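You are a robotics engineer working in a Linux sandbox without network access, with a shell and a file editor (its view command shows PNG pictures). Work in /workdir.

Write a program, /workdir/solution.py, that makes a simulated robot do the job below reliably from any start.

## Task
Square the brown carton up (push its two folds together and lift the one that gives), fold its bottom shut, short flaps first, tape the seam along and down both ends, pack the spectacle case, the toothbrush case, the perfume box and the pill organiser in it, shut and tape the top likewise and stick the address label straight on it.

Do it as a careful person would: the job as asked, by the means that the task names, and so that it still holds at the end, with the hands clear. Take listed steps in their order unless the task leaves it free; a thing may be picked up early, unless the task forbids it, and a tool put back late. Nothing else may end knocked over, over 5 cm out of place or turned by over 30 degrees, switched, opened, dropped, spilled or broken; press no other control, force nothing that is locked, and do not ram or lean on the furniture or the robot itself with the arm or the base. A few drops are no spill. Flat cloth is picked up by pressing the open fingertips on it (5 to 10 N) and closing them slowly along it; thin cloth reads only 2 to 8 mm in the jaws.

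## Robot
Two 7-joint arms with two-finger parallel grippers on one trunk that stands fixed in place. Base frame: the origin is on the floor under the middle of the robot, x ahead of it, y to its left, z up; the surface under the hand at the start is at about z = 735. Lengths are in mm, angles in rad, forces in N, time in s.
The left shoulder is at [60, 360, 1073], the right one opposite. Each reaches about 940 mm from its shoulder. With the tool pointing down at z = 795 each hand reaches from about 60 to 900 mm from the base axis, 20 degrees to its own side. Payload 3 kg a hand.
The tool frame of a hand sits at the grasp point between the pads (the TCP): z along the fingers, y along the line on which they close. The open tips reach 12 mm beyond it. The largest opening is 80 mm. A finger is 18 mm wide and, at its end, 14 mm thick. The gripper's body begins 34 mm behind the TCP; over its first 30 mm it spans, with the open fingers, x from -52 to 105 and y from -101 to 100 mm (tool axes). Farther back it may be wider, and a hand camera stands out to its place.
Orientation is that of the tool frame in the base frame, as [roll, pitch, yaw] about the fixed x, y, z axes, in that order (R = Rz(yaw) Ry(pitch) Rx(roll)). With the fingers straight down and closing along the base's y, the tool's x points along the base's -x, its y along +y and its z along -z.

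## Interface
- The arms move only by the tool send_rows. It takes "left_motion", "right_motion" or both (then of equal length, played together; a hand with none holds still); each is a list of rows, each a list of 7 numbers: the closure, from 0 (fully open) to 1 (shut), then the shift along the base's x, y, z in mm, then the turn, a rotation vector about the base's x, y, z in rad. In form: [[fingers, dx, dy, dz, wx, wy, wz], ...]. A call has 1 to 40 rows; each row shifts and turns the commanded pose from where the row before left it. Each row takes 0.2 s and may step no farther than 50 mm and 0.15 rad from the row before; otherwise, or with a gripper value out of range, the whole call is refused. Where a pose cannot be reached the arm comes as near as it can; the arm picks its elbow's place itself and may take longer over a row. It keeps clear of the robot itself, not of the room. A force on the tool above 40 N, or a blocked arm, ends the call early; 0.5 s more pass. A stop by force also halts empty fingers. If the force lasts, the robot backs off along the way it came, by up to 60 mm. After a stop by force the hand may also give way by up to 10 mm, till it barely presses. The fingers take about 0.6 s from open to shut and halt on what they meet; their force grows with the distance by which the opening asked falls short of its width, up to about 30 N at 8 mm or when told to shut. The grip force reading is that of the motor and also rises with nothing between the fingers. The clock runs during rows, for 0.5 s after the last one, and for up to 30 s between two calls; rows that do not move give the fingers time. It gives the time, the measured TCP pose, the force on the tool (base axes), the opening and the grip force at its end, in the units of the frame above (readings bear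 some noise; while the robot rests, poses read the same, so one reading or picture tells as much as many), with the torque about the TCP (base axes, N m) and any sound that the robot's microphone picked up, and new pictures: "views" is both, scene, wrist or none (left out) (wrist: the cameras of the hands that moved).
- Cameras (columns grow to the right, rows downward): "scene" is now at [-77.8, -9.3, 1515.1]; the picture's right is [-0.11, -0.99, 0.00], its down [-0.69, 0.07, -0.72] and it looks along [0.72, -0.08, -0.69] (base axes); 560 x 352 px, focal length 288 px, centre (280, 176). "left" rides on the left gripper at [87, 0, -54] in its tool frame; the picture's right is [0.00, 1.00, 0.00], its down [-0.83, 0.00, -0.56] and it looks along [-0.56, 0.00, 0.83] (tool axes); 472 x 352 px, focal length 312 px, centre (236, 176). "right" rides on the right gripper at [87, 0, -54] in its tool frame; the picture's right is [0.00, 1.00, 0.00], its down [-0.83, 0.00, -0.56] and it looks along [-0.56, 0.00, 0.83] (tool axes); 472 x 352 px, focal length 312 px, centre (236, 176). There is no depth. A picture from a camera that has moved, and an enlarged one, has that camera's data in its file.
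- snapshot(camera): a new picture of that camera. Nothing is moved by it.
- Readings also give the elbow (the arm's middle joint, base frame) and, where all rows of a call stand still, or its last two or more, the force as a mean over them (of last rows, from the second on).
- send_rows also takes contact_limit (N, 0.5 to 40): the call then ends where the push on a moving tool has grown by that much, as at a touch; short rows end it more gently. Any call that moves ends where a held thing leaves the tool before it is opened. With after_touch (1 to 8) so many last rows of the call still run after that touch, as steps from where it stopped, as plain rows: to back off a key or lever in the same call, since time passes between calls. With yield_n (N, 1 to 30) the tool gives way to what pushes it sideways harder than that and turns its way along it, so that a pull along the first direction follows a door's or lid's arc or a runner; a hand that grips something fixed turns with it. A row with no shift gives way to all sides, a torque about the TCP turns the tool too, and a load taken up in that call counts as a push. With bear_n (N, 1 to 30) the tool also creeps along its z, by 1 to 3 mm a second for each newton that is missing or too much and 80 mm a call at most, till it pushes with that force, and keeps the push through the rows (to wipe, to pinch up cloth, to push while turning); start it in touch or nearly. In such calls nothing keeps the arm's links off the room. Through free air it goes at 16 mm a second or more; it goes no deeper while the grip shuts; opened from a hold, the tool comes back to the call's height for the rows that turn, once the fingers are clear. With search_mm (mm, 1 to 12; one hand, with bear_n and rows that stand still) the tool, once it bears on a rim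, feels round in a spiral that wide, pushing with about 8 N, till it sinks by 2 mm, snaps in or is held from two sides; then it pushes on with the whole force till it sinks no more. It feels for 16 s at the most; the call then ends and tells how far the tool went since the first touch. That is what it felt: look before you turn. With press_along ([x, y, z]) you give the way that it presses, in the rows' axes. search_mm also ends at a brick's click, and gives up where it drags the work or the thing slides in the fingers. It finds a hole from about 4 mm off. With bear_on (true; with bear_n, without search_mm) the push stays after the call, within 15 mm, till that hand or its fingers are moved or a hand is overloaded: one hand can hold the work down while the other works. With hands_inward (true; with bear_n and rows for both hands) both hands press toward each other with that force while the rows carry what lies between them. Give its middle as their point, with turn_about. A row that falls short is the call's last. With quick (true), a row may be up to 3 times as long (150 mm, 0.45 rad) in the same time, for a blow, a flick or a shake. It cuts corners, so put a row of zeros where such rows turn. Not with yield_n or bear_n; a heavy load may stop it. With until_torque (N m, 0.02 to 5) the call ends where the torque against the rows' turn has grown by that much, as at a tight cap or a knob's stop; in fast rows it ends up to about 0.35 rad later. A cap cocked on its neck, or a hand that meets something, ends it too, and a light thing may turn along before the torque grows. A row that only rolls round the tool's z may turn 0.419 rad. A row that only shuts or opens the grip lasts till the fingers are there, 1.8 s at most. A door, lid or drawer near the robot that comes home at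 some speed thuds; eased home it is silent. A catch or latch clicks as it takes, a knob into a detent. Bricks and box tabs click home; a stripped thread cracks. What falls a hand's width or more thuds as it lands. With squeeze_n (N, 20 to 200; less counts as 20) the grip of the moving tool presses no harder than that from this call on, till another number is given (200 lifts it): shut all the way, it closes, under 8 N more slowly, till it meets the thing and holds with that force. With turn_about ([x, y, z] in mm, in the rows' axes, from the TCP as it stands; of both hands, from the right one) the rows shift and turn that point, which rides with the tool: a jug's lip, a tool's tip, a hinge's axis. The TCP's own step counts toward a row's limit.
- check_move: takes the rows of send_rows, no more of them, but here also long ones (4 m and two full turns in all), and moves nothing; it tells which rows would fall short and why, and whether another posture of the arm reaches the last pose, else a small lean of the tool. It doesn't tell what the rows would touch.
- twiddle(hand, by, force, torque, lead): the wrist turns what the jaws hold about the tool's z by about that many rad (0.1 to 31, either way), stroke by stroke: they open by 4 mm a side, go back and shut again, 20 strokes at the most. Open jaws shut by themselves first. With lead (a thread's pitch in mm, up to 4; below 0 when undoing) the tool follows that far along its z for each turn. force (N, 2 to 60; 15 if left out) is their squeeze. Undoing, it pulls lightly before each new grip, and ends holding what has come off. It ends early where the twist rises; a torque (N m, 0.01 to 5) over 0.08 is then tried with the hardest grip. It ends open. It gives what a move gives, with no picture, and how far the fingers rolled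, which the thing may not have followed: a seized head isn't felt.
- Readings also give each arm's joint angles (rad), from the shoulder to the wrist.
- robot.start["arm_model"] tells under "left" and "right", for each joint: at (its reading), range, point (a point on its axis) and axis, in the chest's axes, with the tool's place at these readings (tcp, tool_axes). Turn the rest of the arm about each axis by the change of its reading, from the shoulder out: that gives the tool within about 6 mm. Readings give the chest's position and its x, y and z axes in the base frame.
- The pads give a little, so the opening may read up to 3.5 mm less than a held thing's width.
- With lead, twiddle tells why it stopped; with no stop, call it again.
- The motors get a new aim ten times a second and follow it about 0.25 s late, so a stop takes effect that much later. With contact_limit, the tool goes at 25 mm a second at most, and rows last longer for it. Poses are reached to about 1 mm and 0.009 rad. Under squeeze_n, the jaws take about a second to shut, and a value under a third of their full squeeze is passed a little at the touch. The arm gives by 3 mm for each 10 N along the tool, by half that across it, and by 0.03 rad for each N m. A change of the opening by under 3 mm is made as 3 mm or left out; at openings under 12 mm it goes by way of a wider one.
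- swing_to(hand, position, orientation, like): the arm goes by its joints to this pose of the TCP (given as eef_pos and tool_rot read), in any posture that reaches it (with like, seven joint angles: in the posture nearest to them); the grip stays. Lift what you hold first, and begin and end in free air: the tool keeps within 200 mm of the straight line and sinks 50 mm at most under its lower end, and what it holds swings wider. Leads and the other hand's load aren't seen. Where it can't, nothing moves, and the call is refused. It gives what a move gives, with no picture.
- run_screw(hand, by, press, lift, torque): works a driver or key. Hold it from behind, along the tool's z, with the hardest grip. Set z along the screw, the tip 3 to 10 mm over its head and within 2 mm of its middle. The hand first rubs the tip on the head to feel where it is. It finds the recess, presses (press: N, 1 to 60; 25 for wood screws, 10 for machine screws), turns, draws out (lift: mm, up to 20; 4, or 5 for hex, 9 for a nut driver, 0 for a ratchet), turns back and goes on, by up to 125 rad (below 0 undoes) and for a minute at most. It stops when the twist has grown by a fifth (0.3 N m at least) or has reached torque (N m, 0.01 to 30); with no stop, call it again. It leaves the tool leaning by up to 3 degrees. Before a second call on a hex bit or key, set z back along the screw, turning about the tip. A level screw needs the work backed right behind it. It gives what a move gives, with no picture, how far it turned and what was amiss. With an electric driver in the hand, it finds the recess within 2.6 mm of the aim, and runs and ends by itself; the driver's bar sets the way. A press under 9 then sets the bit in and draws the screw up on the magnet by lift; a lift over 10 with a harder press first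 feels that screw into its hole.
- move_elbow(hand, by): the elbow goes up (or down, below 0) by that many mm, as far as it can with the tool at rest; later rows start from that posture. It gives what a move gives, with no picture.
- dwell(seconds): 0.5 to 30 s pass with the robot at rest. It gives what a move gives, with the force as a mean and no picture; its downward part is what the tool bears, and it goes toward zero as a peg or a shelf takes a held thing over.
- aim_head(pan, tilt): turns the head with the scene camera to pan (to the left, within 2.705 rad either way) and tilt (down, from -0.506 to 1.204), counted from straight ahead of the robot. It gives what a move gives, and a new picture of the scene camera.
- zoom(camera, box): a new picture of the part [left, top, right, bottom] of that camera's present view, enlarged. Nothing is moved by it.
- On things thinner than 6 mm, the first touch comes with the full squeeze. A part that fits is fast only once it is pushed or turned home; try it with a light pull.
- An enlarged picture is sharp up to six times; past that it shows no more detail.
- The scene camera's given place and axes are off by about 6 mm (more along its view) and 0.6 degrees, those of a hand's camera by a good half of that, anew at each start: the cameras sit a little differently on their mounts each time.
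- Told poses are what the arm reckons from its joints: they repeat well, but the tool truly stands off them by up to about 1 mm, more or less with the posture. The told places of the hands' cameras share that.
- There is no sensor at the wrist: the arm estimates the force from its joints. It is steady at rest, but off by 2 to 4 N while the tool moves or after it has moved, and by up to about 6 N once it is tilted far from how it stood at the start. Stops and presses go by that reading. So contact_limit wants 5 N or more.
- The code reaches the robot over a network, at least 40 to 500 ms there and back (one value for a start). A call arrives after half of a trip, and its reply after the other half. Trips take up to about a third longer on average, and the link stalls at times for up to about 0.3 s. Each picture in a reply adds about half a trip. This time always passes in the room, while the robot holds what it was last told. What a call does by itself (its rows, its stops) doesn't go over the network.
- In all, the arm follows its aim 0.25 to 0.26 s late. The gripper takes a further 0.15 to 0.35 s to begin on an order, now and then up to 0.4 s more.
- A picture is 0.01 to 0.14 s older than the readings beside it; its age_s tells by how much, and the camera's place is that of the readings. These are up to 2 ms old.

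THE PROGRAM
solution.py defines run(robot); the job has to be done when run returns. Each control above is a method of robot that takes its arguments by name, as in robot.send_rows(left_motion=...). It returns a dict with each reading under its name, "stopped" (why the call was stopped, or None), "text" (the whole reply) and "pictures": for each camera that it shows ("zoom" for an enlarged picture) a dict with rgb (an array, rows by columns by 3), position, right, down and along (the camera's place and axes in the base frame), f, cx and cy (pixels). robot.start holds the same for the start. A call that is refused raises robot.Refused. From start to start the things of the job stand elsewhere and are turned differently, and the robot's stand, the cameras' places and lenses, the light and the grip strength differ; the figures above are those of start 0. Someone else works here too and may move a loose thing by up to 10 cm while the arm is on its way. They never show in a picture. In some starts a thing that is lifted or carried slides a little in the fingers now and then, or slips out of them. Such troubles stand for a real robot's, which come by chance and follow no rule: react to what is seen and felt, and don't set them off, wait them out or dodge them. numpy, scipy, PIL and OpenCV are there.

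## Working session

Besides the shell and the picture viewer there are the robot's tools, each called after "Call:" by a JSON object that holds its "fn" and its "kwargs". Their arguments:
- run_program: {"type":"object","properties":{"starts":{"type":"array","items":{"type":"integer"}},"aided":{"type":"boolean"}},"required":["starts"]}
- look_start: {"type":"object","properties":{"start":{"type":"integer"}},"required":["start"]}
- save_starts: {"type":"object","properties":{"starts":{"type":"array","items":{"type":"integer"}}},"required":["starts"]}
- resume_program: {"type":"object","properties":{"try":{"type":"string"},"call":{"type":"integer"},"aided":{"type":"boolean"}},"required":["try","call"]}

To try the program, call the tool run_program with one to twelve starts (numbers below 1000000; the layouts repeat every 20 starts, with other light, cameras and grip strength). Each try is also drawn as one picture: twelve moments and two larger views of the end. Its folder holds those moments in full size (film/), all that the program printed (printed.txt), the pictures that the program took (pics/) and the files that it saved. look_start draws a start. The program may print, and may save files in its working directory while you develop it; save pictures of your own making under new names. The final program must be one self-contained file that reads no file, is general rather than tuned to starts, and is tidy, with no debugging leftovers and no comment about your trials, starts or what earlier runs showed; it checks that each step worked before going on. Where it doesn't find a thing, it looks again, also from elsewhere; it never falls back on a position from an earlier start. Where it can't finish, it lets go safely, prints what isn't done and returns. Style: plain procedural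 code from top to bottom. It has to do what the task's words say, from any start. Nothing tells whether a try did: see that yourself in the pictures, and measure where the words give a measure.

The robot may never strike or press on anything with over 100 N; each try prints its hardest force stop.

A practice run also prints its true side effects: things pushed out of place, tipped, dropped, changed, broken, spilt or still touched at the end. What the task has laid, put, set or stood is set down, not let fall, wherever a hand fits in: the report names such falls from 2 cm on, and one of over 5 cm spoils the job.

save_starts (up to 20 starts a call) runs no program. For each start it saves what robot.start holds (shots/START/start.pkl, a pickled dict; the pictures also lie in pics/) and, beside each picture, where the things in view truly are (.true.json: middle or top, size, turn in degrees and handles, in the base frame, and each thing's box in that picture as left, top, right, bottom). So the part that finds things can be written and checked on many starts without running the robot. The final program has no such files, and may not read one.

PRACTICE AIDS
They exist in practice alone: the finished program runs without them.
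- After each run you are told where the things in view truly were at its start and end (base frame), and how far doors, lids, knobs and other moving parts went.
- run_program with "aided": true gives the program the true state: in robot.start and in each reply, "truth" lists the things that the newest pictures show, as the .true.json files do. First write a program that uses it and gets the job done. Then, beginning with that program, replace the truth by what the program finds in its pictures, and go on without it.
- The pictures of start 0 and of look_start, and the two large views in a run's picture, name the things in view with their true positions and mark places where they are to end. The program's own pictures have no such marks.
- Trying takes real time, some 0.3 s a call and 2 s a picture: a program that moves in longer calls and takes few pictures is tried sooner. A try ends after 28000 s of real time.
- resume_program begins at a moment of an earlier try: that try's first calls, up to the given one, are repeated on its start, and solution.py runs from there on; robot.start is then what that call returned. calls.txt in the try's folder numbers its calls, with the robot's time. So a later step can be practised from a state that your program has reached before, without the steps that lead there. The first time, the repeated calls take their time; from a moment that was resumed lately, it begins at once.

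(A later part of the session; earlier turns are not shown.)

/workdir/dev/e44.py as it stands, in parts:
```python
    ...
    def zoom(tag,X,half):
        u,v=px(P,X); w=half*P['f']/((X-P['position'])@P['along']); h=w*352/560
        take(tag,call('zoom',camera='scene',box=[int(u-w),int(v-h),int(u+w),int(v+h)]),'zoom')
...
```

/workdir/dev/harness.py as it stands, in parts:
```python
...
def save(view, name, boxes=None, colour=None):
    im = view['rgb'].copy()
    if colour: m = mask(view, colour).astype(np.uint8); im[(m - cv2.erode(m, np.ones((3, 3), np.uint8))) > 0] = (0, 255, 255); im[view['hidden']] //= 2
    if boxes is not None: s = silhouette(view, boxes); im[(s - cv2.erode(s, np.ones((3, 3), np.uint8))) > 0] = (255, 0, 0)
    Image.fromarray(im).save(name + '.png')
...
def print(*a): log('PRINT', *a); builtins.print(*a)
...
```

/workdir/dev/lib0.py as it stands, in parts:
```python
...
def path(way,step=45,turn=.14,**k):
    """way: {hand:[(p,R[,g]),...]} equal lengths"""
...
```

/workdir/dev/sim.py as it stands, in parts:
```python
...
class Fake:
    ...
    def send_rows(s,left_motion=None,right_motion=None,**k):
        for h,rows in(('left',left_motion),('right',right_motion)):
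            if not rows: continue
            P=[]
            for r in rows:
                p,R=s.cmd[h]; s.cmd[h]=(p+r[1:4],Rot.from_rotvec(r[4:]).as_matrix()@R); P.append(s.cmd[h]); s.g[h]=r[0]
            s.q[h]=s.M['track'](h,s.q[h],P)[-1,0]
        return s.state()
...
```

View /workdir/runs/172_start140/film.png

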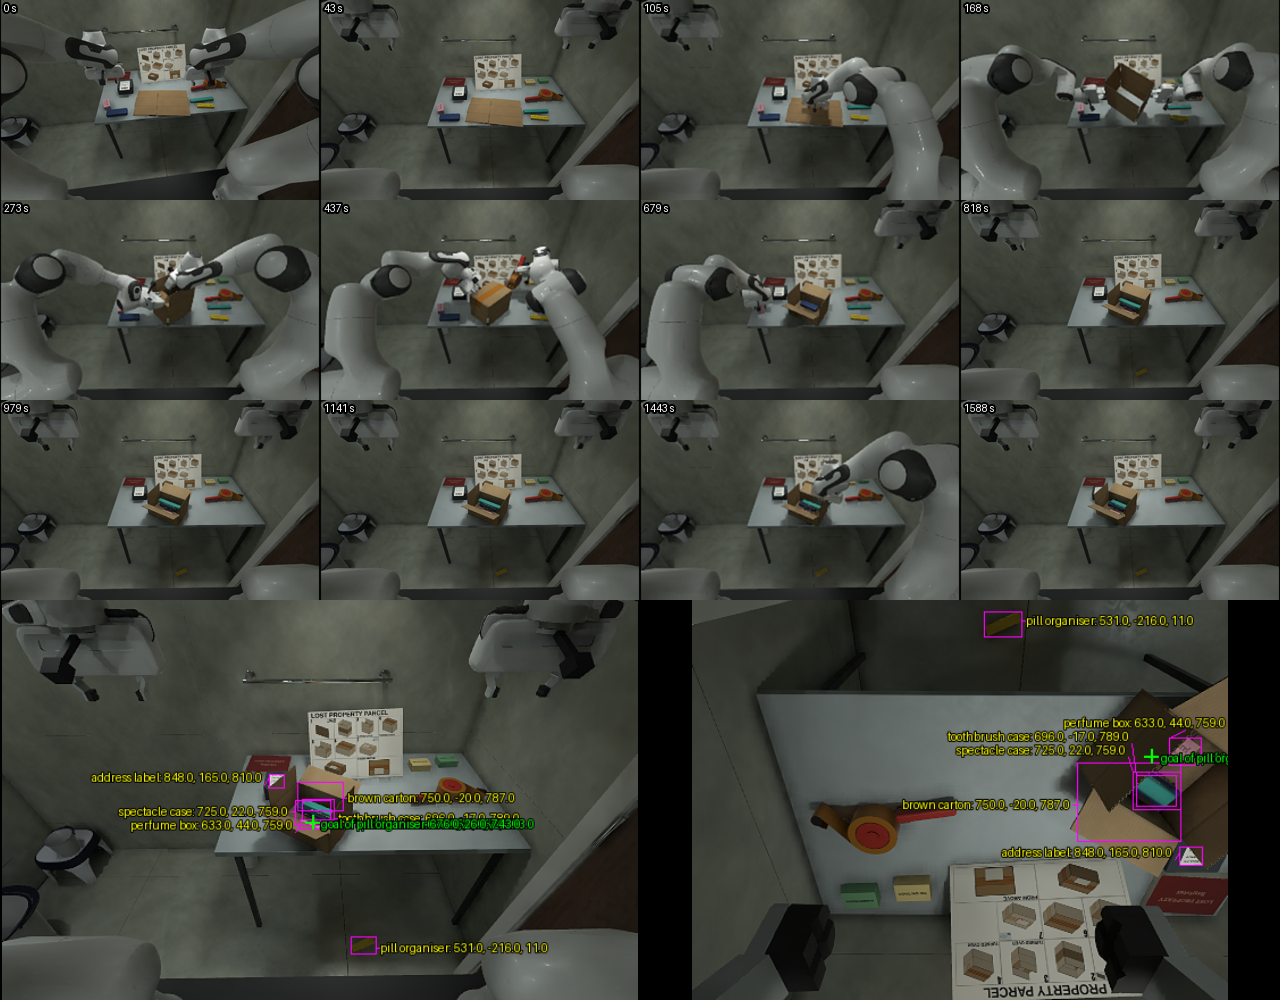

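```bash
cd /workdir && awk '$2>600 && $2<820 {printf "%s:%s:%s ", $1,$2,substr($NF,1,3)}' runs/172_start140/calls.txt; echo; cat src/g_look.py
```

```text
257:601.6:swi 258:602.1:zoo 259:603.2:zoo 260:604.4:zoo 261:608.2:swi 262:609.9:sen 263:610.4:zoo 264:611.2:sna 265:618.1:sen 266:620.3:sen 267:622.4:sen 268:624.2:sen 269:626.1:swi 270:628.0:swi 271:629.7:swi 272:631.6:swi 273:633.4:swi 274:635.1:swi 275:636.4:sen 276:644.2:sen 277:647.7:sen 278:649.3:sen 279:652.2:sen 280:653.6:swi 281:655.5:sen 282:656.0:sna 283:659.5:swi 284:660.1:zoo 285:661.1:zoo 286:664.7:swi 287:666.5:sen 288:667.0:zoo 289:667.8:sna 290:670.0:swi 291:671.2:sen 292:671.8:zoo 293:672.5:sna 294:678.8:sen 295:681.2:sen 296:683.2:sen 297:685.1:sen 298:687.0:swi 299:688.7:swi 300:690.5:swi 301:692.1:swi 302:693.8:swi 303:695.2:sen 304:703.0:sen 305:706.4:sen 306:707.8:sen 307:710.6:sen 308:711.9:swi 309:713.6:sen 310:714.1:sna 311:717.9:swi 312:718.5:zoo 313:719.6:zoo 314:723.4:swi 315:725.1:sen 316:725.6:zoo 317:726.4:sna 318:732.8:sen 319:735.0:sen 320:737.0:sen 321:738.8:sen 322:740.6:swi 323:742.1:swi 324:743.7:swi 325:745.5:swi 326:747.1:swi 327:748.8:swi 328:750.0:sen 329:757.8:sen 330:761.4:sen 331:762.9:sen 332:765.5:sen 333:767.7:sen 334:768.2:sna 335:771.4:swi 336:772.0:zoo 337:773.0:zoo 338:776.8:swi 339:778.6:sen 340:779.1:zoo 341:780.0:sna 342:786.2:sen 343:788.5:sen 344:790.5:sen 345:792.6:sen 346:794.2:sen 347:795.6:sen 348:797.8:sen 349:799.7:sen 350:803.0:swi 351:803.6:zoo 352:806.1:zoo 353:806.9:zoo 354:810.9:swi 355:812.6:sen 356:813.1:sna 357:816.5:swi 358:817.1:zoo 359:817.9:sna 
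# ---------------------------------------------------------------- finding things

def head_view():
    S['head'] = make_view('scene', call('snapshot', camera='scene')['pictures']['scene'])
    return S['head']


def zoom_view(place, z, half):
    """An enlarged picture of the head camera that spans half mm to either side of a place."""
    pixel, depth = project(S['head'], vec(place[0], place[1], z))
    whole = vec(*S['head']['rgb'].shape[1::-1]) / 2
    size = whole * min(half * S['head']['f'] / depth / whole[0], 1)
    middle = np.clip(pixel, size, 2 * whole - size)
    box = np.r_[middle - size, middle + size].astype(int).tolist()
    return make_view('scene', call('zoom', camera='scene', box=box)['pictures']['zoom'])


def hand_view(hand):
    return make_view(hand, call('snapshot', camera=hand)['pictures'][hand])


def views_round(hand, place, stations):
    """A hand's pictures of a place, taken from above at these (bearing toward its own side, height)."""
    def station(bearing, z):
        out = heading(bearing if hand == 'left' else -bearing)[0]
        return within_reach(hand, (vec(place[0], place[1], z) + 200 * out, tool(-UP, out), 0.))

    route = [station(*x) for x in stations]
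    views = []
    for waypoint in enter(hand, [route]):
        go(hand, waypoint)
        views.append(hand_view(hand))
    rest(hand)
    if hand not in S['white']:
        set_white(views)
    return views


def table_edges(view):
    """The table's near, right and left edge, where its top stands out most from the floor."""
    def rise(profile):
        return np.nan_to_num(profile[6:] - profile[:-6])

    x, y = np.arange(440., 1040, 4), np.arange(-980., 720, 4)
    points = np.stack([*np.meshgrid(x, y, indexing='ij'), np.full((len(x), len(y)), TABLE)], -1)
    grey = sample(view['rgb'].min(2), project(view, points)[0])
    near = x[3 + rise(np.percentile(grey[:72, 95:295], 70, axis=1)).argmax()]
    steps, y = rise(np.percentile(grey[(x > near + 10) & (x < near + 300)], 70, axis=0)), y[3:-3]
    fitting = np.abs(y - y[:, None] - TABLE_LENGTH) < 50
    right, left = np.unravel_index(((steps[:, None] - steps) * fitting).argmax(), fitting.shape)
    return near, y[right], y[left]


def looks(name):
    """A thing's ways to lie with their models, its colours, the yaws to try, and the colour, height and area of its middle patch."""
    if name in ITEMS:
        (length, width, height), rounding = ITEMS[name]
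        models = [(size, partial(brick, size=size - vec(rounding, rounding, 0))) for size in ((length, width, height), (length, height, width))]
        return models, [name], (0, 60, 120), (name, TABLE + height / 2, .7 * length * (width + height))
    if name == 'tape gun':
        lies = zip(('flat', 'overturned', 'standing', 'standing'), (GUN, OVERTURNED_GUN, *STANDING_GUNS))
        models = [(lie, partial(gun, boxes=boxes)) for lie, boxes in lies]
        return models, ['gun', 'shaded gun'], range(-90, 270, 45), ('red', TABLE + GUN_HEIGHT, 4000)
    if name == 'label':
        return [('flat', label)], ['label', 'paper'], (0,), ('label', TABLE + LABEL_HEIGHT, 4500)
    return [('flat', flat_carton)], ['carton'], (0,), ('carton', TABLE + 8, 72000)


def past_carton(*views):
    """These views without what the standing carton covers."""
    if 'carton' not in S['boxes']:
        return views
    return [dict(view, hidden=view['hidden'] | (silhouette(view, S['boxes']['carton']) > 0)) for view in views]


def sightings(name, hands):
    """Ever wider looks for a thing, as (views, places where it may be)."""
    colour, z, area = looks(name)[-1]
    half = {'tape gun': 270, 'flat carton': 330}.get(name, 200)
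    if name in S['place']:
        yield past_carton(zoom_view(S['place'][name], z, half), *map(hand_view, hands)), [S['place'][name]]
    hands = hands or (['right'] if name == 'tape gun' else HANDS)
    rest(*hands)
    for spot in patches(*past_carton(head_view()), colour, z, area):
        yield past_carton(zoom_view(spot, z, half)), []
    for y, hand in product((330, 450, 0), hands):
        yield past_carton(*views_round(hand, (760, y if hand == 'left' else -y), [(180, 1100)])), []


def note(name, place):
    S['place'][name] = place
    if name in ITEMS:
        S['boxes'][name] = brick(*place, S['size'][name])
    else:
        S['boxes'][name] = {'flat carton': flat_carton, 'tape gun': gun, 'label': feeder}[name](*place)
    return place


def recognise(name, views, starts):
    """Whether a thing is seen in these views; if so, note where and how it lies."""
    models, colours, yaws, patch = looks(name)
    starts += [(*spot[:2], yaw) for spot in patches(views[0], *patch) for yaw in yaws]
    tilt = (15, 6, 10) if name == 'tape gun' and len(views) > 1 else ()
    fits = []
    for lie, model in models:
        guesses = [guess for guess in search(model, starts, colours[0], views) if guess[0] < 1050 and (name != 'tape gun' or guess[1] < 100)]
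        fits += [(*fit(model, np.r_[guess, np.zeros(len(tilt))], (50, 50, 30, *tilt), colour, views), lie)
                 for guess in guesses[:2] for colour in colours]
    values, match, lie = max(fits, key=lambda result: result[1] + .15 * (result[2] == S['size'].get(name)), default=(None, 0, None))
    if match > .5:
        if name in ITEMS:
            S['size'][name] = lie
        elif name == 'tape gun':
            S['lift'], pitch = values[3:5] if tilt else (0, 0)
            S['upset'] = lie if lie != 'flat' or S['lift'] > 8 or abs(pitch) > 4 else None
        note(name, values[:3])
    return match > .5


def found(name, *hands):
    """Whether a thing is seen on the table, with the head camera and those of these hands."""
    return any(recognise(name, *sighting) for sighting in sightings(name, hands))


def locate(name, *hands):
    if not found(name, *hands):
        raise RuntimeError('the %s is not to be seen' % name)
    return S['place'][name]


def glance():
    """Look whether the loose things that are in sight have been moved."""
    for name in S['boxes']:
        if name != 'carton':
            recognise(name, *next(sightings(name, ())))


def measure_carton(flaps, *hands):
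    """Measure the standing carton, whose upper flaps should stand at these angles. Gives its place and their angles."""
    def model(*values):
        return carton(*values, upright=S['upright'])

    guess, z = S['place']['carton'], TABLE + RIM[S['upright']] - 40
    for wide in (False, True):
        views = [zoom_view(guess, z, 450 if wide else 300)] + [hand_view(hand) for hand in hands]
        starts = [(*spot[:2], yaw) for spot in patches(views[0], 'carton', z, 60000) for yaw in range(0, 180, 45)] if wide else [guess]
        shears = (0, 25, 50) if wide and flaps == OPEN else (0,)
        start = search(model, [(*place, *flaps, shear) for place in starts + [guess] * wide for shear in shears], 'carton', views)[0]
        values, match = fit(model, start, (30, 30, 15, 12, 12, 12, 12, 8), 'carton', views, (14, 8, 4, 4))
        if match > .55:
            if not 0 <= values[2] < 180:
                values = np.r_[values[:2], values[2] % 180, np.roll(values[3:7], 2), values[7]]
            S['place']['carton'], S['boxes']['carton'], S['shear'] = values[:3], model(*values), values[7]
            return values[:3], values[3:7]
    raise RuntimeError('the carton does not stand as it should')


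def measure_tilt(expected):
    """How far the carton between the hands is tipped forward from standing."""
    x, y, z = (pose('left')[0] + pose('right')[0]) / 2 - 15 * UP
    views, fits = [zoom_view((x, y), z, 380)], [(.45, expected)]
    for tilt in (expected, expected + 40, expected + 80):
        guess, = search(carried_carton, [(x, y, tilt, z, 0, 0)], 'carton', views)
        values, match = fit(carried_carton, guess, (40, 20, 30, 40, 10, 10), 'carton', views, (20, 14, 8))
        fits.append((match, values[2]))
    return max(fits)[1]


def things(*but):
    """The boxes of all known things but these."""
    return [box for name, boxes in S['boxes'].items() if name not in but for box in boxes]


def roomiest(wish, xs, ys, gap):
    """The place, shifted from wish by one of the xs and ys, that best keeps gap(shift) at 15 mm or more."""
    shifts = [vec(x, y, 0) for x in xs for y in ys]
    return wish + max(shifts, key=lambda by: min(gap(by), 15) - .06 * np.linalg.norm(by))
```

```bash
cd /workdir && awk '$2>40 && $2<600 {printf "%s:%d:%s ", $1,$2,substr($NF,1,2)}' runs/172_start140/calls.txt; echo; grep -n "^def " src/b_kin.py src/c_models.py src/e_routes.py
```

```text
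23:40:sw 24:40:zo 25:42:sn 26:43:zo 27:44:sn 28:45:zo 29:46:sn 30:47:zo 31:47:sn 32:48:zo 33:49:sn 34:50:zo 35:53:sn 36:54:zo 37:56:zo 38:60:sw 39:61:se 40:62:zo 41:63:sn 42:69:se 43:72:se 44:74:se 45:76:se 46:78:se 47:81:se 48:83:se 49:85:se 50:86:se 51:86:zo 52:87:sn 53:91:sw 54:94:sw 55:96:se 56:96:zo 57:97:sn 58:105:se 59:107:se 60:110:se 61:112:se 62:115:se 63:118:sw 64:119:zo 65:124:sw 66:126:se 67:130:sw 68:132:se 69:132:zo 70:133:sn 71:134:sn 72:135:se 73:141:se 74:143:se 75:144:se 76:148:se 77:150:se 78:154:se 79:158:se 80:161:se 81:161:zo 82:164:se 83:164:zo 84:168:se 85:168:zo 86:171:se 87:175:se 88:177:se 89:182:se 90:184:se 91:187:sw 92:191:sw 93:191:zo 94:192:zo 95:199:sw 96:201:se 97:206:sw 98:207:se 99:208:zo 100:216:se 101:221:sw 102:226:sw 103:227:zo 104:228:zo 105:232:sw 106:235:se 107:235:zo 108:238:se 109:240:se 110:244:se 111:246:se 112:247:se 113:251:sw 114:252:zo 115:257:sw 116:258:se 117:264:sw 118:266:se 119:267:zo 120:273:se 121:276:se 122:279:se 123:281:se 124:285:se 125:290:se 126:294:se 127:295:se 128:298:se 129:300:se 130:303:se 131:305:se 132:308:se 133:310:se 134:311:se 135:313:se 136:313:zo 137:318:sw 138:321:se 139:324:se 140:326:se 141:330:sw 142:331:zo 143:334:se 144:337:sw 145:339:se 146:340:zo 147:340:sn 148:351:se 149:354:se 150:354:sn 151:356:se 152:359:se 153:362:sw 154:364:sw 155:366:sw 156:368:sw 157:370:se 158:372:se 159:373:sn 160:377:se 161:377:sn 162:379:se 163:381:se 164:383:se 165:387:se 166:390:se 167:391:se 168:392:se 169:394:se 170:395:se 171:400:se 172:402:se 173:404:se 174:407:se 175:414:se 176:419:se 177:420:se 178:422:se 179:423:se 180:425:se 181:428:se 182:437:se 183:439:se 184:440:sn 185:442:sw 186:444:sw 187:446:sw 188:448:sw 189:450:sw 190:451:se 191:453:se 192:456:se 193:459:se 194:460:se 195:462:se 196:463:zo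 197:464:sn 198:470:sw 199:474:sw 200:474:zo 201:475:zo 202:479:sw 203:480:se 204:481:sn 205:483:sw 206:488:sw 207:489:se 208:490:sn 209:495:sw 210:495:zo 211:496:zo 212:497:zo 213:498:zo 214:499:zo 215:500:zo 216:502:zo 217:503:zo 218:509:sw 219:511:se 220:515:sw 221:517:se 222:517:zo 223:521:se 224:524:se 225:527:se 226:533:se 227:537:se 228:539:se 229:541:se 230:542:se 231:544:se 232:546:se 233:547:se 234:549:se 235:551:se 236:554:sw 237:557:sw 238:558:zo 239:559:zo 240:560:zo 241:561:zo 242:565:zo 243:566:zo 244:567:zo 245:568:zo 246:570:zo 247:570:zo 248:571:zo 249:575:sw 250:577:se 251:581:sw 252:582:se 253:583:zo 254:589:se 255:595:se 256:598:sw 
src/b_kin.py:18:def about(axis, angles):
src/b_kin.py:28:def chain(hand, q):
src/b_kin.py:39:def arm_balls(hand, q):
src/b_kin.py:44:def hand_balls(p, R, closure=0.):
src/b_kin.py:52:def swept(route):
src/b_kin.py:57:def specks(boxes):
src/b_kin.py:63:def room(balls, boxes, by=0.):
src/b_kin.py:69:def postures(hand, p, R, n=120):
src/b_kin.py:92:def in_reach(hand, waypoint):
src/b_kin.py:97:def within_reach(hand, waypoint, spare=20):
src/b_kin.py:103:def track(hand, q, poses):
src/c_models.py:29:def panels(corners, hinge, lower, upper):
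src/c_models.py:45:def flat_carton(x, y, yaw):
src/c_models.py:52:def carton(x, y, yaw, right=0., ahead=0., left=0., behind=0., shear=0., upright=False):
src/c_models.py:59:def carried_carton(x, y, tilt, z, bank=0., yaw=0.):
src/c_models.py:65:def brick(x, y, yaw, size):
src/c_models.py:69:def gun(x, y, yaw, lift=0., pitch=0., roll=0., boxes=GUN):
src/c_models.py:74:def label(x, y, yaw, height=LABEL_HEIGHT):
src/c_models.py:79:def feeder(x, y, yaw):
src/e_routes.py:3:def tip_at(point, z, side, closure):
src/e_routes.py:9:def raised(waypoint, shift):
src/e_routes.py:13:def carton_axes(place, upright):
src/e_routes.py:19:def half_diagonal(angle):
src/e_routes.py:24:def squaring_routes(flat, goal, upend=90):
src/e_routes.py:60:def bending_route(hand, place, shear, goal, angle):
src/e_routes.py:72:def tucking_route(hand, place, side):
src/e_routes.py:87:def dragging_routes(place, shear, goal, upright):
src/e_routes.py:105:def closing_routes(place, upright, flaps):
src/e_routes.py:150:def hold(place, upright, beside, height):
src/e_routes.py:165:def taping_routes(place, upright):
src/e_routes.py:187:def hanging_route(place, side):
src/e_routes.py:197:def tipping_route(goal):
src/e_routes.py:204:def turning_route(hand, place, goal):
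src/e_routes.py:221:def spreading_route(hand, place, upright):
```

```bash
cd /workdir && python3 - <<'E'
import glob,os
from PIL import Image, ImageDraw
d='/workdir/runs/172_start140'
calls=[(int(l.split()[0]),l.split()[1]) for l in open(d+'/calls.txt') if l.split() and l.split()[-1] in('snapshot','zoom','aim_head')]
pics=sorted([p for p in glob.glob(d+'/pics/*.png') if not os.path.basename(p).startswith('000')],key=lambda p:int(os.path.basename(p).split('_')[0]))
sel=[(c,p) for c,p in zip(calls,pics) if c[0] in (210,222,244,245,248,253)]
M=Image.new('RGB',(3*500,2*315))
for k,(c,p) in enumerate(sel):
    im=Image.open(p).convert('RGB').resize((500,315)); ImageDraw.Draw(im).text((2,2),'%d %s'%c,fill=(255,255,0)); M.paste(im,(k%3*500,k//3*315))
M.save('m.png')
E
sed -n 200,235p src/e_routes.py; sed -n 39,119p src/b_kin.py
```

```text
    down = stand([(113, 75, 0)], *goal)[0] + frame @ vec(-14, 28, 88), frame @ GRASPS['roll'][1], 1.
    return [raised(down, 70 * UP), down]


def turning_route(hand, place, goal):
    """One hand's part in turning the carton over about a diagonal, with a corner between its fingers."""
    def corner(middle, bearing, roll, pitch, gap):
        axis = heading(bearing)[0]
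        out = axis if hand == 'left' else -axis
        z = -out * cos(pitch) - UP * sin(pitch)
        return tip_at(middle + out * (135.3 + gap + 9 * sin(pitch)), z, turn(axis, roll) @ -UP, .55)

    first, last = (place[2] - 32.8) % 180, 92
    start, end = vec(place[0], place[1], TABLE + 126), vec(goal[0], goal[1], TABLE + 74)
    air = (start + end) / 2 + UP * 116
    return ([corner(start + 110 * UP, first, 0, 15, 50), corner(start, first, 0, 15, 30)]
            + [corner(start + h * UP, first, 0, 15, -3) for h in (0, 15)]
            + [corner(air, (first + last) / 2, roll, 0, -3) for roll in range(0, 181, 15)]
            + [corner(end + h * UP, last, 180, 15, gap) for h, gap in ((15, -3), (0, -3), (0, 35), (110, 55))])


def spreading_route(hand, place, upright):
    """One hand's part in bending a long flap far outward, so that it stays out of the way."""
    u, w, at = carton_axes(place, upright)
    out = w * np.sign(w[1]) * (1 if hand == 'left' else -1)
    near = out[0] < 0

    def finger(angle):
        lean = np.interp(angle, [0, 60, 130], [30, 10, 10] if near else [0, -5, -5])
        point = at(0, 0, 0) + out * (HALF_WIDE - max(0, lean - angle) * .3) + np.interp(angle, [0, 60], [65, 55]) * (out * sin(angle) + UP * cos(angle))
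        return tip_at(point + (UP * sin(angle) - out * cos(angle)) * 9 * abs(cos(angle + lean)), -out * sin(lean) - UP * cos(lean), out, 1.)

    return ([raised(finger(-10), 90 * UP + out * 80 * near), raised(finger(-10), 45 * UP)]
            + [finger(a) for a in (-10, 15, 30, 45, 60, 75, 90, 110, 130, 110, 90, 60)] + [raised(finger(60), 120 * UP)])


def arm_balls(hand, q):
    frames = chain(hand, q)
    return np.stack([frames[i][0] + frames[i][1] @ vec(*centre) for i, centre, _ in ARM_BALLS], -2)


def hand_balls(p, R, closure=0.):
    """Rows of centre and radius that fill a hand with its fingers."""
    half = 40 * (1 - closure)
    fingers = [(0, side * (half + r - 1), z, r) for side in (1, -1) for z, r in ((5, 8), (-9, 10), (-24, 13))]
    balls = np.vstack([fingers, HAND_BALLS])
    return np.c_[p + balls[:, :3] @ R.T, balls[:, 3]]


def swept(route):
    """The balls of a hand all along a route."""
    return np.vstack([hand_balls(*route[0])] + [hand_balls(p, R, *b[2:]) for a, b in zip(route, route[1:]) for p, R in between(a, b, 12, .12)])


def specks(boxes):
    """Balls of no size all over the boxes."""
    shares = np.mgrid[0:1:9j, 0:1:3j, 0:1:3j].reshape(3, -1).T
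    return np.vstack([np.c_[box[0] + shares @ (box[[4, 2, 1]] - box[0]), 0 * shares[:, 0]] for box in boxes])


def room(balls, boxes, by=0.):
    """The least gap between the boxes and the balls, shifted by so much; it is exact up to 30 mm."""
    low = balls[balls[:, 2] - balls[:, 3] < np.max(boxes, axis=(0, 1))[2] + 30]
    return (distance(low[:, :3] + by, boxes) - low[:, 3]).min(initial=30)


def postures(hand, p, R, n=120):
    """All postures that reach a pose, for n angles of the last joint."""
    q7 = np.tile(np.linspace(-np.pi, np.pi, n, endpoint=False), 4)
    wrist_over, shoulder = np.repeat([0, 0, 1, 1], n), np.repeat([1, -1, 1, -1], n)
    R6 = R @ about(2, -q7)
    wrist = p - 207 * R[:, 2] + 88 * R6[..., 0] - SHOULDER[hand]
    a, b = 316 * 384 - 82.5 ** 2, 82.5 * 700
    with np.errstate(invalid='ignore', divide='ignore'):
        q4 = np.arctan2(b, a) + np.arccos(((wrist ** 2).sum(1) - 2 * 82.5 ** 2 - 316 ** 2 - 384 ** 2) / 2 / np.hypot(a, b))
        u = about(1, -q4) @ vec(82.5, 0, 316) + LINKS[4]
        w = np.einsum('nji,nj->ni', R6, wrist)
        q5 = np.arcsin(-w[:, 1] / u[:, 0])
    q5 = np.where(wrist_over, np.pi - q5, q5)
    q6 = np.arctan2(u[:, 0] * np.cos(q5), u[:, 2]) - np.arctan2(w[:, 0], w[:, 2])
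    z = R6 @ about(1, -q6) @ about(2, -q5) @ about(1, -q4)
    q1 = np.arctan2(shoulder * z[:, 1, 2], shoulder * z[:, 0, 2])
    q2 = shoulder * np.arccos(np.clip(z[:, 2, 2], -1, 1))
    q3 = np.arctan2(shoulder * z[:, 2, 1], -shoulder * z[:, 2, 0])
    q = np.stack([q1, q2, q3, q4, q5, q6, q7], 1) * SENSE[hand]
    q = wrap(q[np.isfinite(q).all(1)] - LIMITS.mean(1), 2 * np.pi) + LIMITS.mean(1)
    return q[((q > LIMITS[:, 0]) & (q < LIMITS[:, 1])).all(1)]


def in_reach(hand, waypoint):
    """Whether the arm gets there without stretching out straight."""
    return (postures(hand, *waypoint[:2])[:, 3] > .75).any()


def within_reach(hand, waypoint, spare=20):
    """The waypoint, drawn toward the shoulder till the arm reaches it with so much to spare."""
    inward = unit((SHOULDER[hand] - waypoint[0]) * vec(1, 1, 0))
    return raised(waypoint, inward * next((by for by in range(0, 300, 8) if in_reach(hand, raised(waypoint, inward * (by - spare)))), 300))


def track(hand, q, poses):
    """The joint paths (pose, posture, joint) that the arm takes along the poses from the postures q."""
    q, path = np.atleast_2d(q), []
    for p, R in poses:
        for _ in range(3):
            frames = chain(hand, q)
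            tip, facing = frames[-1]
            axes = np.stack([frames[i][1][..., 1 if i % 2 else 2] * SENSE[hand][i] for i in range(7)], 1)
            arms = tip[:, None] - np.stack([frames[i][0] for i in range(7)], 1)
            J = np.concatenate([np.cross(axes, arms) / 1000, axes], 2)
            error = np.concatenate([(p - tip) / 1000, Rotation.from_matrix(R @ facing.transpose(0, 2, 1)).as_rotvec()], 1)
            change = J @ np.linalg.solve(J.transpose(0, 2, 1) @ J + 1e-4 * np.eye(6), error[..., None])
            q = q + np.clip(change[..., 0], -.3, .3)
        path.append(q)
```

View /workdir/m.png

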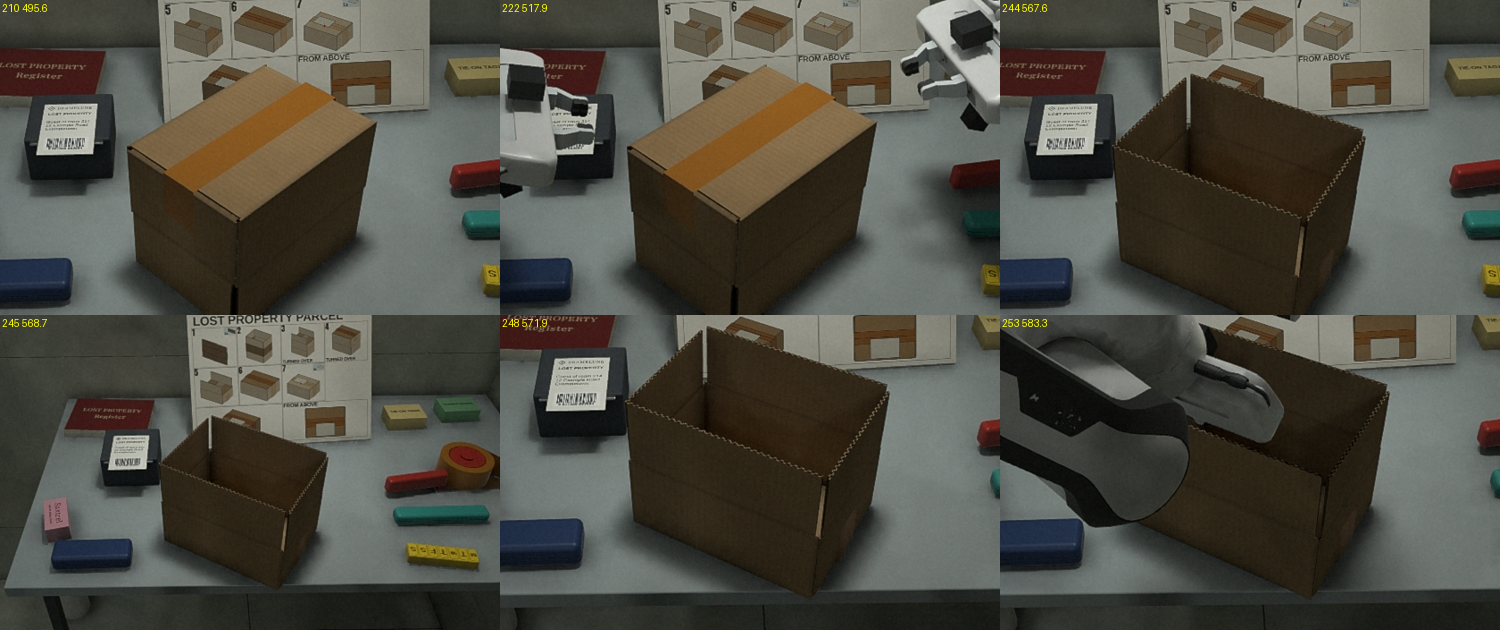

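```bash
cd /workdir && cat > solution.py <<'E'
from PIL import Image
def run(robot):
    s=robot.start
    for k in ('left_eef_pos','right_eef_pos','left_contact_force','right_contact_force'): print(k,s[k])
    r=robot.zoom(camera='scene',box=[170,130,410,280]); Image.fromarray(r['pictures']['zoom']['rgb']).save('a.png')
    for t in r.get('truth',[]) if isinstance(r.get('truth'),list) else [r.get('truth')]: print(str(t)[:260])
    for i in range(5):
        r=robot.send_rows(left_motion=[[.55,0,0,-3,0,0,0]],right_motion=[[.55,0,0,-3,0,0,0]])
        print(r['left_eef_pos'],r['left_contact_force'],r['left_ft_torque'],r['right_contact_force'],r['stopped'])
        if r['stopped']: break
    r=robot.zoom(camera='scene',box=[170,130,410,280]); Image.fromarray(r['pictures']['zoom']['rgb']).save('b.png')
E
```

```text
(no output)
```

Call:
{"fn": "resume_program", "kwargs": {"try": "172_start140", "call": 227, "aided": true}}

```text
start 140: the program ran to its end; ended at 546 s after 7 calls; force stops 0; side effects: lp carton is still touched; lp carton right is still touched; lp carton back is still touched; lp carton left is still touched; picture: runs/173_start140/film.png
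truly, at the start (base frame, mm): brown carton middle [703.0, -30.0, 737.0], turned -99.0 degrees; spectacle case middle [616.0, 215.0, 752.0], turned -89.0 degrees; brown carton inside top [659.0, -24.0, 823.0], turned -99.0 degrees; toothbrush case middle [669.0, -424.0, 748.0], turned -88.0 degrees; perfume box middle [706.0, 298.0, 753.0], turned -166.0 degrees; pill organiser middle [606.0, -430.0, 746.0], turned 81.0 degrees; address label middle [848.0, 165.0, 810.0], turned -89.0 degrees; brown carton back bottom flap middle [585.0, -184.0, 747.0], turned to 0.0 degrees (shut 90.0, open 0.0); brown carton left bottom flap middle [619.0, 18.0, 744.0], turned to 0.0 degrees (shut 90.0, open 0.0); brown carton left wall middle [708.0, 4.0, 744.0], turned to 2.0 degrees (shut 90.0, open 0.0); brown carton back wall middle [678.0, -198.0, 747.0], turned to 178.0 degrees (shut 90.0, open 0.0); label feeder middle [874.0, 165.0, 772.0], turned -89.0 degrees; brown carton front bottom flap middle [610.0, -16.0, 737.0], turned to 0.0 degrees (shut 90.0, open 0.0); brown carton left top flap middle [797.0, -9.0, 744.0], turned to 0.0 degrees (shut 90.0, open 0.0); brown carton back top flap middle [770.0, -212.0, 747.0], turned to 0.0 degrees (shut 90.0, open 0.0); brown carton front top flap middle [796.0, -44.0, 737.0], turned to 0.0 degrees (shut 90.0, open 0.0)
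truly, at the end (base frame, mm): brown carton middle [750.0, -106.0, 797.0], turned -121.0 degrees; spectacle case middle [616.0, 215.0, 752.0], turned -89.0 degrees; toothbrush case middle [713.0, -463.0, 748.0], turned -89.0 degrees; perfume box middle [706.0, 298.0, 753.0], turned -166.0 degrees; pill organiser middle [606.0, -430.0, 746.0], turned 81.0 degrees; address label middle [848.0, 165.0, 810.0], turned -89.0 degrees; brown carton left wall middle [738.0, 44.0, 797.0], turned to 89.9 degrees (shut 90.0, open 0.0); brown carton right wall middle [613.0, -166.0, 797.0], turned to 89.9 degrees (shut 90.0, open 0.0); brown carton right top flap middle [613.0, -166.0, 887.0], turned to 0.0 degrees (shut 90.0, open 0.0); brown carton left top flap middle [738.0, 43.0, 887.0], turned to 0.0 degrees (shut 90.0, open 0.0); brown carton left bottom flap middle [716.0, 7.0, 750.0], turned to 89.9 degrees (shut 90.0, open 0.0); brown carton right bottom flap middle [635.0, -129.0, 750.0], turned to 89.9 degrees (shut 90.0, open 0.0); brown carton back wall middle [601.0, -17.0, 797.0], turned to 90.1 degrees (shut 90.0, open 0.0); brown carton front bottom flap middle [713.0, -83.0, 746.0], turned to 90.2 degrees (shut 90.0, open 0.0); brown carton back top flap middle [601.0, -17.0, 891.0], turned to 1.3 degrees (shut 90.0, open 0.0); brown carton front top flap middle [750.0, -106.0, 891.0], turned to -0.1 degrees (shut 90.0, open 0.0)
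truly, parts that move: brown carton back bottom flap turns from 90 (shut) to 0 (open) degrees: 0 at the start, -2.3 to 90.3 on the way, 90.2 at the end; brown carton left bottom flap turns from 90 (shut) to 0 (open) degrees: 0 at the start, 0 to 99.8 on the way, 89.9 at the end; brown carton left wall turns from 90 (shut) to 0 (open) degrees: 2 at the start, 2 to 129 on the way, 89.9 at the end; brown carton back wall turns from 90 (shut) to 0 (open) degrees: 178 at the start, 51 to 178 on the way, 90.1 at the end; brown carton front bottom flap turns from 90 (shut) to 0 (open) degrees: 0 at the start, -1.2 to 90.3 on the way, 90.2 at the end; brown carton left top flap turns from 90 (shut) to 0 (open) degrees: 0 at the start, 0 to 0 on the way, 0 at the end; brown carton back top flap turns from 90 (shut) to 0 (open) degrees: 0 at the start, -0.1 to 2.6 on the way, 1.3 at the end; brown carton front top flap turns from 90 (shut) to 0 (open) degrees: 0 at the start, -0.3 to 2 on the way, -0.1 at the end
1.0, 'tilt': 0, 'foot_top_z': [735.0, 757.0]}
{'name': 'address label', 'centre': [848.0, 165.0, 810.0], 'size': [76.0, 114.0, 0.0], 'yaw': -89.0, 'tilt': 0, 'foot_top_z': [809.0, 811.0]}
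{'name': 'brown carton left wall', 'centre': [738.0, 43.0, 812.0], 'moves': 'turns', 'axis': [0.0, 0.0, -1.0], 'pivot': [664.0, 85.0, 812.0], 'now': 90.0, 'shut_open': [90.0, 0.0]}
{'name': 'brown carton right wall', 'centre': [613.0, -166.0, 811.0], 'moves': 'turns', 'axis': [0.0, 0.0, -1.0], 'pivot': [687.0, -208.0, 811.0], 'now': 90.0, 'shut_open': [90.0, 0.0]}
{'name': 'brown carton right top flap', 'centre': [613.0, -166.0, 901.0], 'handles': [[613.0, -166.0, 936.0]], 'moves': 'turns', 'axis': [-0.86, 0.51, 0.0], 'pivot': [613.0, -166.0, 858.0], 'now': 0.0, 'shut_open': [90.0, 0.0]}
{'name': 'brown carton left top flap', 'centre': [738.0, 43.0, 902.0], 'handles': [[738.0, 43.0, 937.0]], 'moves': 'turns', 'axis': [0.86, -0.51, 0.0], 'pivot': [738.0, 43.0, 859.0], 'now': 0.0, 'shut_open': [90.0, 0.0]}
{'name': 'brown carton left bottom flap', 'centre': [716.0, 6.0, 765.0], 'handles': [[674.0, -9.0, 765.0]], 'moves': 'turns', 'axis': [-0.86, 0.51, 0.0], 'pivot': [738.0, 43.0, 765.0], 'now': 89.9, 'shut_open': [90.0, 0.0]}
{'name': 'brown carton right bottom flap', 'centre': [635.0, -129.0, 765.0], 'handles': [[676.0, -113.0, 765.0]], 'moves': 'turns', 'axis': [0.86, -0.51, 0.0], 'pivot': [613.0, -166.0, 765.0], 'now': 89.9, 'shut_open': [90.0, 0.0]}
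{'name': 'brown carton back wall', 'centre': [601.0, -17.0, 812.0], 'moves': 'turns', 'axis': [0.0, 0.0, -1.0], 'pivot': [541.0, -121.0, 812.0], 'now': 90.0, 'shut_open': [90.0, 0.0]}
{'name': 'brown carton back bottom flap', 'centre': [638.0, -39.0, 761.0], 'handles': [[648.0, -90.0, 761.0]], 'moves': 'turns', 'axis': [-0.51, -0.86, 0.0], 'pivot': [601.0, -16.0, 761.0], 'now': 90.2, 'shut_open': [90.0, 0.0]}
{'name': 'brown carton front bottom flap', 'centre': [713.0, -84.0, 761.0], 'handles': [[703.0, -32.0, 761.0]], 'moves': 'turns', 'axis': [0.51, 0.86, 0.0], 'pivot': [750.0, -106.0, 761.0], 'now': 90.2, 'shut_open': [90.0, 0.0]}
[670.4, 87.0, 825.4] [2.5, 0.9, 1.6] [0.23, -0.21, 0.18] [0.5, -5.6, -1.1] None
[670.3, 87.1, 821.6] [2.2, 0.4, 0.8] [0.17, -0.26, 0.18] [1.0, -3.6, -1.9] None
[670.2, 87.0, 818.8] [3.0, 1.8, 1.1] [0.21, -0.2, 0.01] [0.0, -5.7, -2.3] None
[669.9, 86.7, 815.5] [2.6, 1.8, 0.4] [0.1, -0.25, 0.12] [1.2, -5.7, -1.0] None
[669.8, 87.1, 813.0] [2.1, 1.5, 1.0] [0.18, -0.15, 0.2] [-0.2, -5.5, -1.9] None
```

```bash
cd /workdir && cat > solution.py <<'E'
from PIL import Image
def run(robot):
    r=robot.send_rows(left_motion=[[.55,0,0,-3,0,0,0]]*5,right_motion=[[.55,0,0,-3,0,0,0]]*5)
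    print(r['left_joint angles'],r['left_elbow'])
    r=robot.send_rows(left_motion=[[.55,-.1,2.92,0,0,0,0]]*13,right_motion=[[.55,.1,-2.92,0,0,0,0]]*13)
    print(r['left_eef_pos'],r['left_contact_force'],r['left_ft_torque'],r['right_contact_force'],r['stopped'])
    print(r['left_joint angles'],r['text'][-300:])
    r=robot.zoom(camera='scene',box=[100,100,380,276]); Image.fromarray(r['pictures']['zoom']['rgb']).save('b.png')
E
```

```text
(no output)
```

Call:
{"fn": "resume_program", "kwargs": {"try": "172_start140", "call": 227}}

```text
start 140: the program ran to its end; ended at 544 s after 3 calls; force stops 0; side effects: none; picture: runs/174_start140/film.png
truly, at the start (base frame, mm): brown carton middle [703.0, -30.0, 737.0], turned -99.0 degrees; spectacle case middle [616.0, 215.0, 752.0], turned -89.0 degrees; brown carton inside top [659.0, -24.0, 823.0], turned -99.0 degrees; toothbrush case middle [669.0, -424.0, 748.0], turned -88.0 degrees; perfume box middle [706.0, 298.0, 753.0], turned -166.0 degrees; pill organiser middle [606.0, -430.0, 746.0], turned 81.0 degrees; address label middle [848.0, 165.0, 810.0], turned -89.0 degrees; brown carton back bottom flap middle [585.0, -184.0, 747.0], turned to 0.0 degrees (shut 90.0, open 0.0); brown carton left bottom flap middle [619.0, 18.0, 744.0], turned to 0.0 degrees (shut 90.0, open 0.0); brown carton left wall middle [708.0, 4.0, 744.0], turned to 2.0 degrees (shut 90.0, open 0.0); brown carton back wall middle [678.0, -198.0, 747.0], turned to 178.0 degrees (shut 90.0, open 0.0); label feeder middle [874.0, 165.0, 772.0], turned -89.0 degrees; brown carton front bottom flap middle [610.0, -16.0, 737.0], turned to 0.0 degrees (shut 90.0, open 0.0); brown carton left top flap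 middle [797.0, -9.0, 744.0], turned to 0.0 degrees (shut 90.0, open 0.0); brown carton back top flap middle [770.0, -212.0, 747.0], turned to 0.0 degrees (shut 90.0, open 0.0); brown carton front top flap middle [796.0, -44.0, 737.0], turned to 0.0 degrees (shut 90.0, open 0.0)
truly, at the end (base frame, mm): brown carton middle [749.0, -107.0, 787.0], turned -121.0 degrees; spectacle case middle [616.0, 215.0, 752.0], turned -89.0 degrees; toothbrush case middle [713.0, -463.0, 748.0], turned -89.0 degrees; perfume box middle [706.0, 298.0, 753.0], turned -166.0 degrees; pill organiser middle [606.0, -430.0, 746.0], turned 81.0 degrees; address label middle [848.0, 165.0, 810.0], turned -89.0 degrees; brown carton right wall middle [612.0, -167.0, 787.0], turned to 90.0 degrees (shut 90.0, open 0.0); brown carton left wall middle [737.0, 42.0, 787.0], turned to 90.0 degrees (shut 90.0, open 0.0); brown carton right top flap middle [612.0, -167.0, 877.0], turned to 0.0 degrees (shut 90.0, open 0.0); brown carton left top flap middle [737.0, 42.0, 877.0], turned to -0.0 degrees (shut 90.0, open 0.0); brown carton right bottom flap middle [634.0, -130.0, 741.0], turned to 89.9 degrees (shut 90.0, open 0.0); brown carton left bottom flap middle [715.0, 5.0, 741.0], turned to 89.9 degrees (shut 90.0, open 0.0); brown carton back wall middle [600.0, -18.0, 787.0], turned to 90.0 degrees (shut 90.0, open 0.0); brown carton front top flap middle [749.0, -107.0, 881.0], turned to -0.1 degrees (shut 90.0, open 0.0); brown carton back top flap middle [601.0, -18.0, 881.0], turned to 1.3 degrees (shut 90.0, open 0.0); brown carton front bottom flap middle [712.0, -85.0, 737.0], turned to 90.2 degrees (shut 90.0, open 0.0)
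truly, parts that move: brown carton back bottom flap turns from 90 (shut) to 0 (open) degrees: 0 at the start, 0 to 90.2 on the way, 90.2 at the end; brown carton left bottom flap turns from 90 (shut) to 0 (open) degrees: 0 at the start, 0 to 89.9 on the way, 89.9 at the end; brown carton left wall turns from 90 (shut) to 0 (open) degrees: 2 at the start, 2 to 90 on the way, 90 at the end; brown carton back wall turns from 90 (shut) to 0 (open) degrees: 178 at the start, 90 to 178 on the way, 90 at the end; brown carton front bottom flap turns from 90 (shut) to 0 (open) degrees: 0 at the start, 0 to 90.2 on the way, 90.2 at the end; brown carton left top flap turns from 90 (shut) to 0 (open) degrees: 0 at the start, 0 to 0 on the way, -0 at the end; brown carton back top flap turns from 90 (shut) to 0 (open) degrees: 0 at the start, 0 to 1.3 on the way, 1.3 at the end; brown carton front top flap turns from 90 (shut) to 0 (open) degrees: 0 at the start, -0.1 to 0 on the way, -0.1 at the end
[0.332, 0.857, -0.195, 1.745, 1.71, 1.347, 0.583] [340.8, 280.1, 1218.9]
[668.6, 120.7, 813.5] [1.7, -4.7, 0.4] [0.2, -0.28, 0.08] [1.4, -0.4, -1.5] None
[0.309, 0.852, -0.237, 1.766, 1.681, 1.407, 0.569] 3]
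right_elbow: [357.1, -387.0, 1207.1]
left joints allow a turn about the tool's z of: [4.189, -1.396]
right joints allow a turn about the tool's z of: [1.396, -4.189]
chest position: [0.1, -0.0, 1073.0]
chest axes: [[1.0, 0.0, 0.0], [0.0, 1.0, 0.0], [0.0, 0.0, 1.0]]
head pan, tilt: [-0.002, 0.723]
```

```bash
cd /workdir && cat > solution.py <<'E'
from PIL import Image
def run(robot):
    r=robot.start
    print(r['left_eef_pos'],r['left_tool_rot'],r['left_contact_force'],r['left_ft_torque'],r['right_contact_force'],r.get('stopped'))
    print(r['left_joint angles'],r['text'][:400])
    r=robot.zoom(camera='scene',box=[100,100,380,276]); Image.fromarray(r['pictures']['zoom']['rgb']).save('b.png')
E
```

```text
(no output)
```

Call:
{"fn": "resume_program", "kwargs": {"try": "172_start140", "call": 229}}

```text
start 140: the program ran to its end; ended at 542 s after 1 calls; force stops 1, the hardest at 40 N; side effects: lp carton is still touched; lp carton right is still touched; lp carton left is still touched; picture: runs/175_start140/film.png
truly, at the start (base frame, mm): brown carton middle [703.0, -30.0, 737.0], turned -99.0 degrees; spectacle case middle [616.0, 215.0, 752.0], turned -89.0 degrees; brown carton inside top [659.0, -24.0, 823.0], turned -99.0 degrees; toothbrush case middle [669.0, -424.0, 748.0], turned -88.0 degrees; perfume box middle [706.0, 298.0, 753.0], turned -166.0 degrees; pill organiser middle [606.0, -430.0, 746.0], turned 81.0 degrees; address label middle [848.0, 165.0, 810.0], turned -89.0 degrees; brown carton back bottom flap middle [585.0, -184.0, 747.0], turned to 0.0 degrees (shut 90.0, open 0.0); brown carton left bottom flap middle [619.0, 18.0, 744.0], turned to 0.0 degrees (shut 90.0, open 0.0); brown carton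 left wall middle [708.0, 4.0, 744.0], turned to 2.0 degrees (shut 90.0, open 0.0); brown carton back wall middle [678.0, -198.0, 747.0], turned to 178.0 degrees (shut 90.0, open 0.0); label feeder middle [874.0, 165.0, 772.0], turned -89.0 degrees; brown carton front bottom flap middle [610.0, -16.0, 737.0], turned to 0.0 degrees (shut 90.0, open 0.0); brown carton left top flap middle [797.0, -9.0, 744.0], turned to 0.0 degrees (shut 90.0, open 0.0); brown carton back top flap middle [770.0, -212.0, 747.0], turned to 0.0 degrees (shut 90.0, open 0.0); brown carton front top flap middle [796.0, -44.0, 737.0], turned to 0.0 degrees (shut 90.0, open 0.0)
truly, at the end (base frame, mm): brown carton middle [750.0, -108.0, 787.0], turned -121.0 degrees; spectacle case middle [616.0, 215.0, 752.0], turned -89.0 degrees; toothbrush case middle [713.0, -463.0, 748.0], turned -89.0 degrees; perfume box middle [706.0, 298.0, 753.0], turned -166.0 degrees; pill organiser middle [606.0, -430.0, 746.0], turned 81.0 degrees; address label middle [848.0, 165.0, 810.0], turned -89.0 degrees; brown carton right wall middle [613.0, -167.0, 787.0], turned to 89.9 degrees (shut 90.0, open 0.0); brown carton left wall middle [739.0, 41.0, 787.0], turned to 89.9 degrees (shut 90.0, open 0.0); brown carton right top flap middle [613.0, -167.0, 877.0], turned to 0.1 degrees (shut 90.0, open 0.0); brown carton left top flap middle [739.0, 41.0, 877.0], turned to -0.0 degrees (shut 90.0, open 0.0); brown carton right bottom flap middle [635.0, -130.0, 741.0], turned to 89.9 degrees (shut 90.0, open 0.0); brown carton left bottom flap middle [717.0, 4.0, 741.0], turned to 89.9 degrees (shut 90.0, open 0.0); brown carton back wall middle [602.0, -18.0, 787.0], turned to 90.1 degrees (shut 90.0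, open 0.0); brown carton back top flap middle [602.0, -19.0, 881.0], turned to 1.0 degrees (shut 90.0, open 0.0); brown carton front top flap middle [750.0, -108.0, 881.0], turned to 0.0 degrees (shut 90.0, open 0.0); brown carton front bottom flap middle [713.0, -86.0, 737.0], turned to 90.2 degrees (shut 90.0, open 0.0)
truly, parts that move: brown carton back bottom flap turns from 90 (shut) to 0 (open) degrees: 0 at the start, 0 to 90.2 on the way, 90.2 at the end; brown carton left bottom flap turns from 90 (shut) to 0 (open) degrees: 0 at the start, 0 to 89.9 on the way, 89.9 at the end; brown carton left wall turns from 90 (shut) to 0 (open) degrees: 2 at the start, 2 to 90 on the way, 89.9 at the end; brown carton back wall turns from 90 (shut) to 0 (open) degrees: 178 at the start, 90 to 178 on the way, 90.1 at the end; brown carton front bottom flap turns from 90 (shut) to 0 (open) degrees: 0 at the start, 0 to 90.2 on the way, 90.2 at the end; brown carton left top flap turns from 90 (shut) to 0 (open) degrees: 0 at the start, 0 to 0 on the way, -0 at the end; brown carton back top flap turns from 90 (shut) to 0 (open) degrees: 0 at the start, 0 to 1 on the way, 1 at the end; brown carton front top flap turns from 90 (shut) to 0 (open) degrees: 0 at the start, 0 to 0 on the way, 0 at the end
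[669.0, 87.5, 813.1] [-3.138, -1.311, -1.541] [2.6, -3.5, 1.1] [0.29, -0.24, -0.02] [0.2, -0.3, -1.8] stopped in row 4 (left hand): the force on the tool passed its limit at 40 N (the readings are from after the stop); the commanded pose is now the measured one
[0.33, 0.855, -0.194, 1.747, 1.707, 1.353, 0.579] time_s: 541.2
left_eef_pos: [669.0, 87.5, 813.1]
left_tool_rot: [-3.138, -1.311, -1.541]
left_contact_force: [2.6, -3.5, 1.1]
left_ft_torque: [0.29, -0.24, -0.02]
left_width: 36.2
left_grasp_force: 0.2
left_joint angles: [0.33, 0.855, -0.194, 1.747, 1.707, 1.353, 0.579]
left_elbow: [341.2, 279.8, 1218.9]
right_eef_pos: [680.9, -212.3, 812.2]
right_tool_rot: [-3.135, -1.309, 1.601]
right_contact_fo
```

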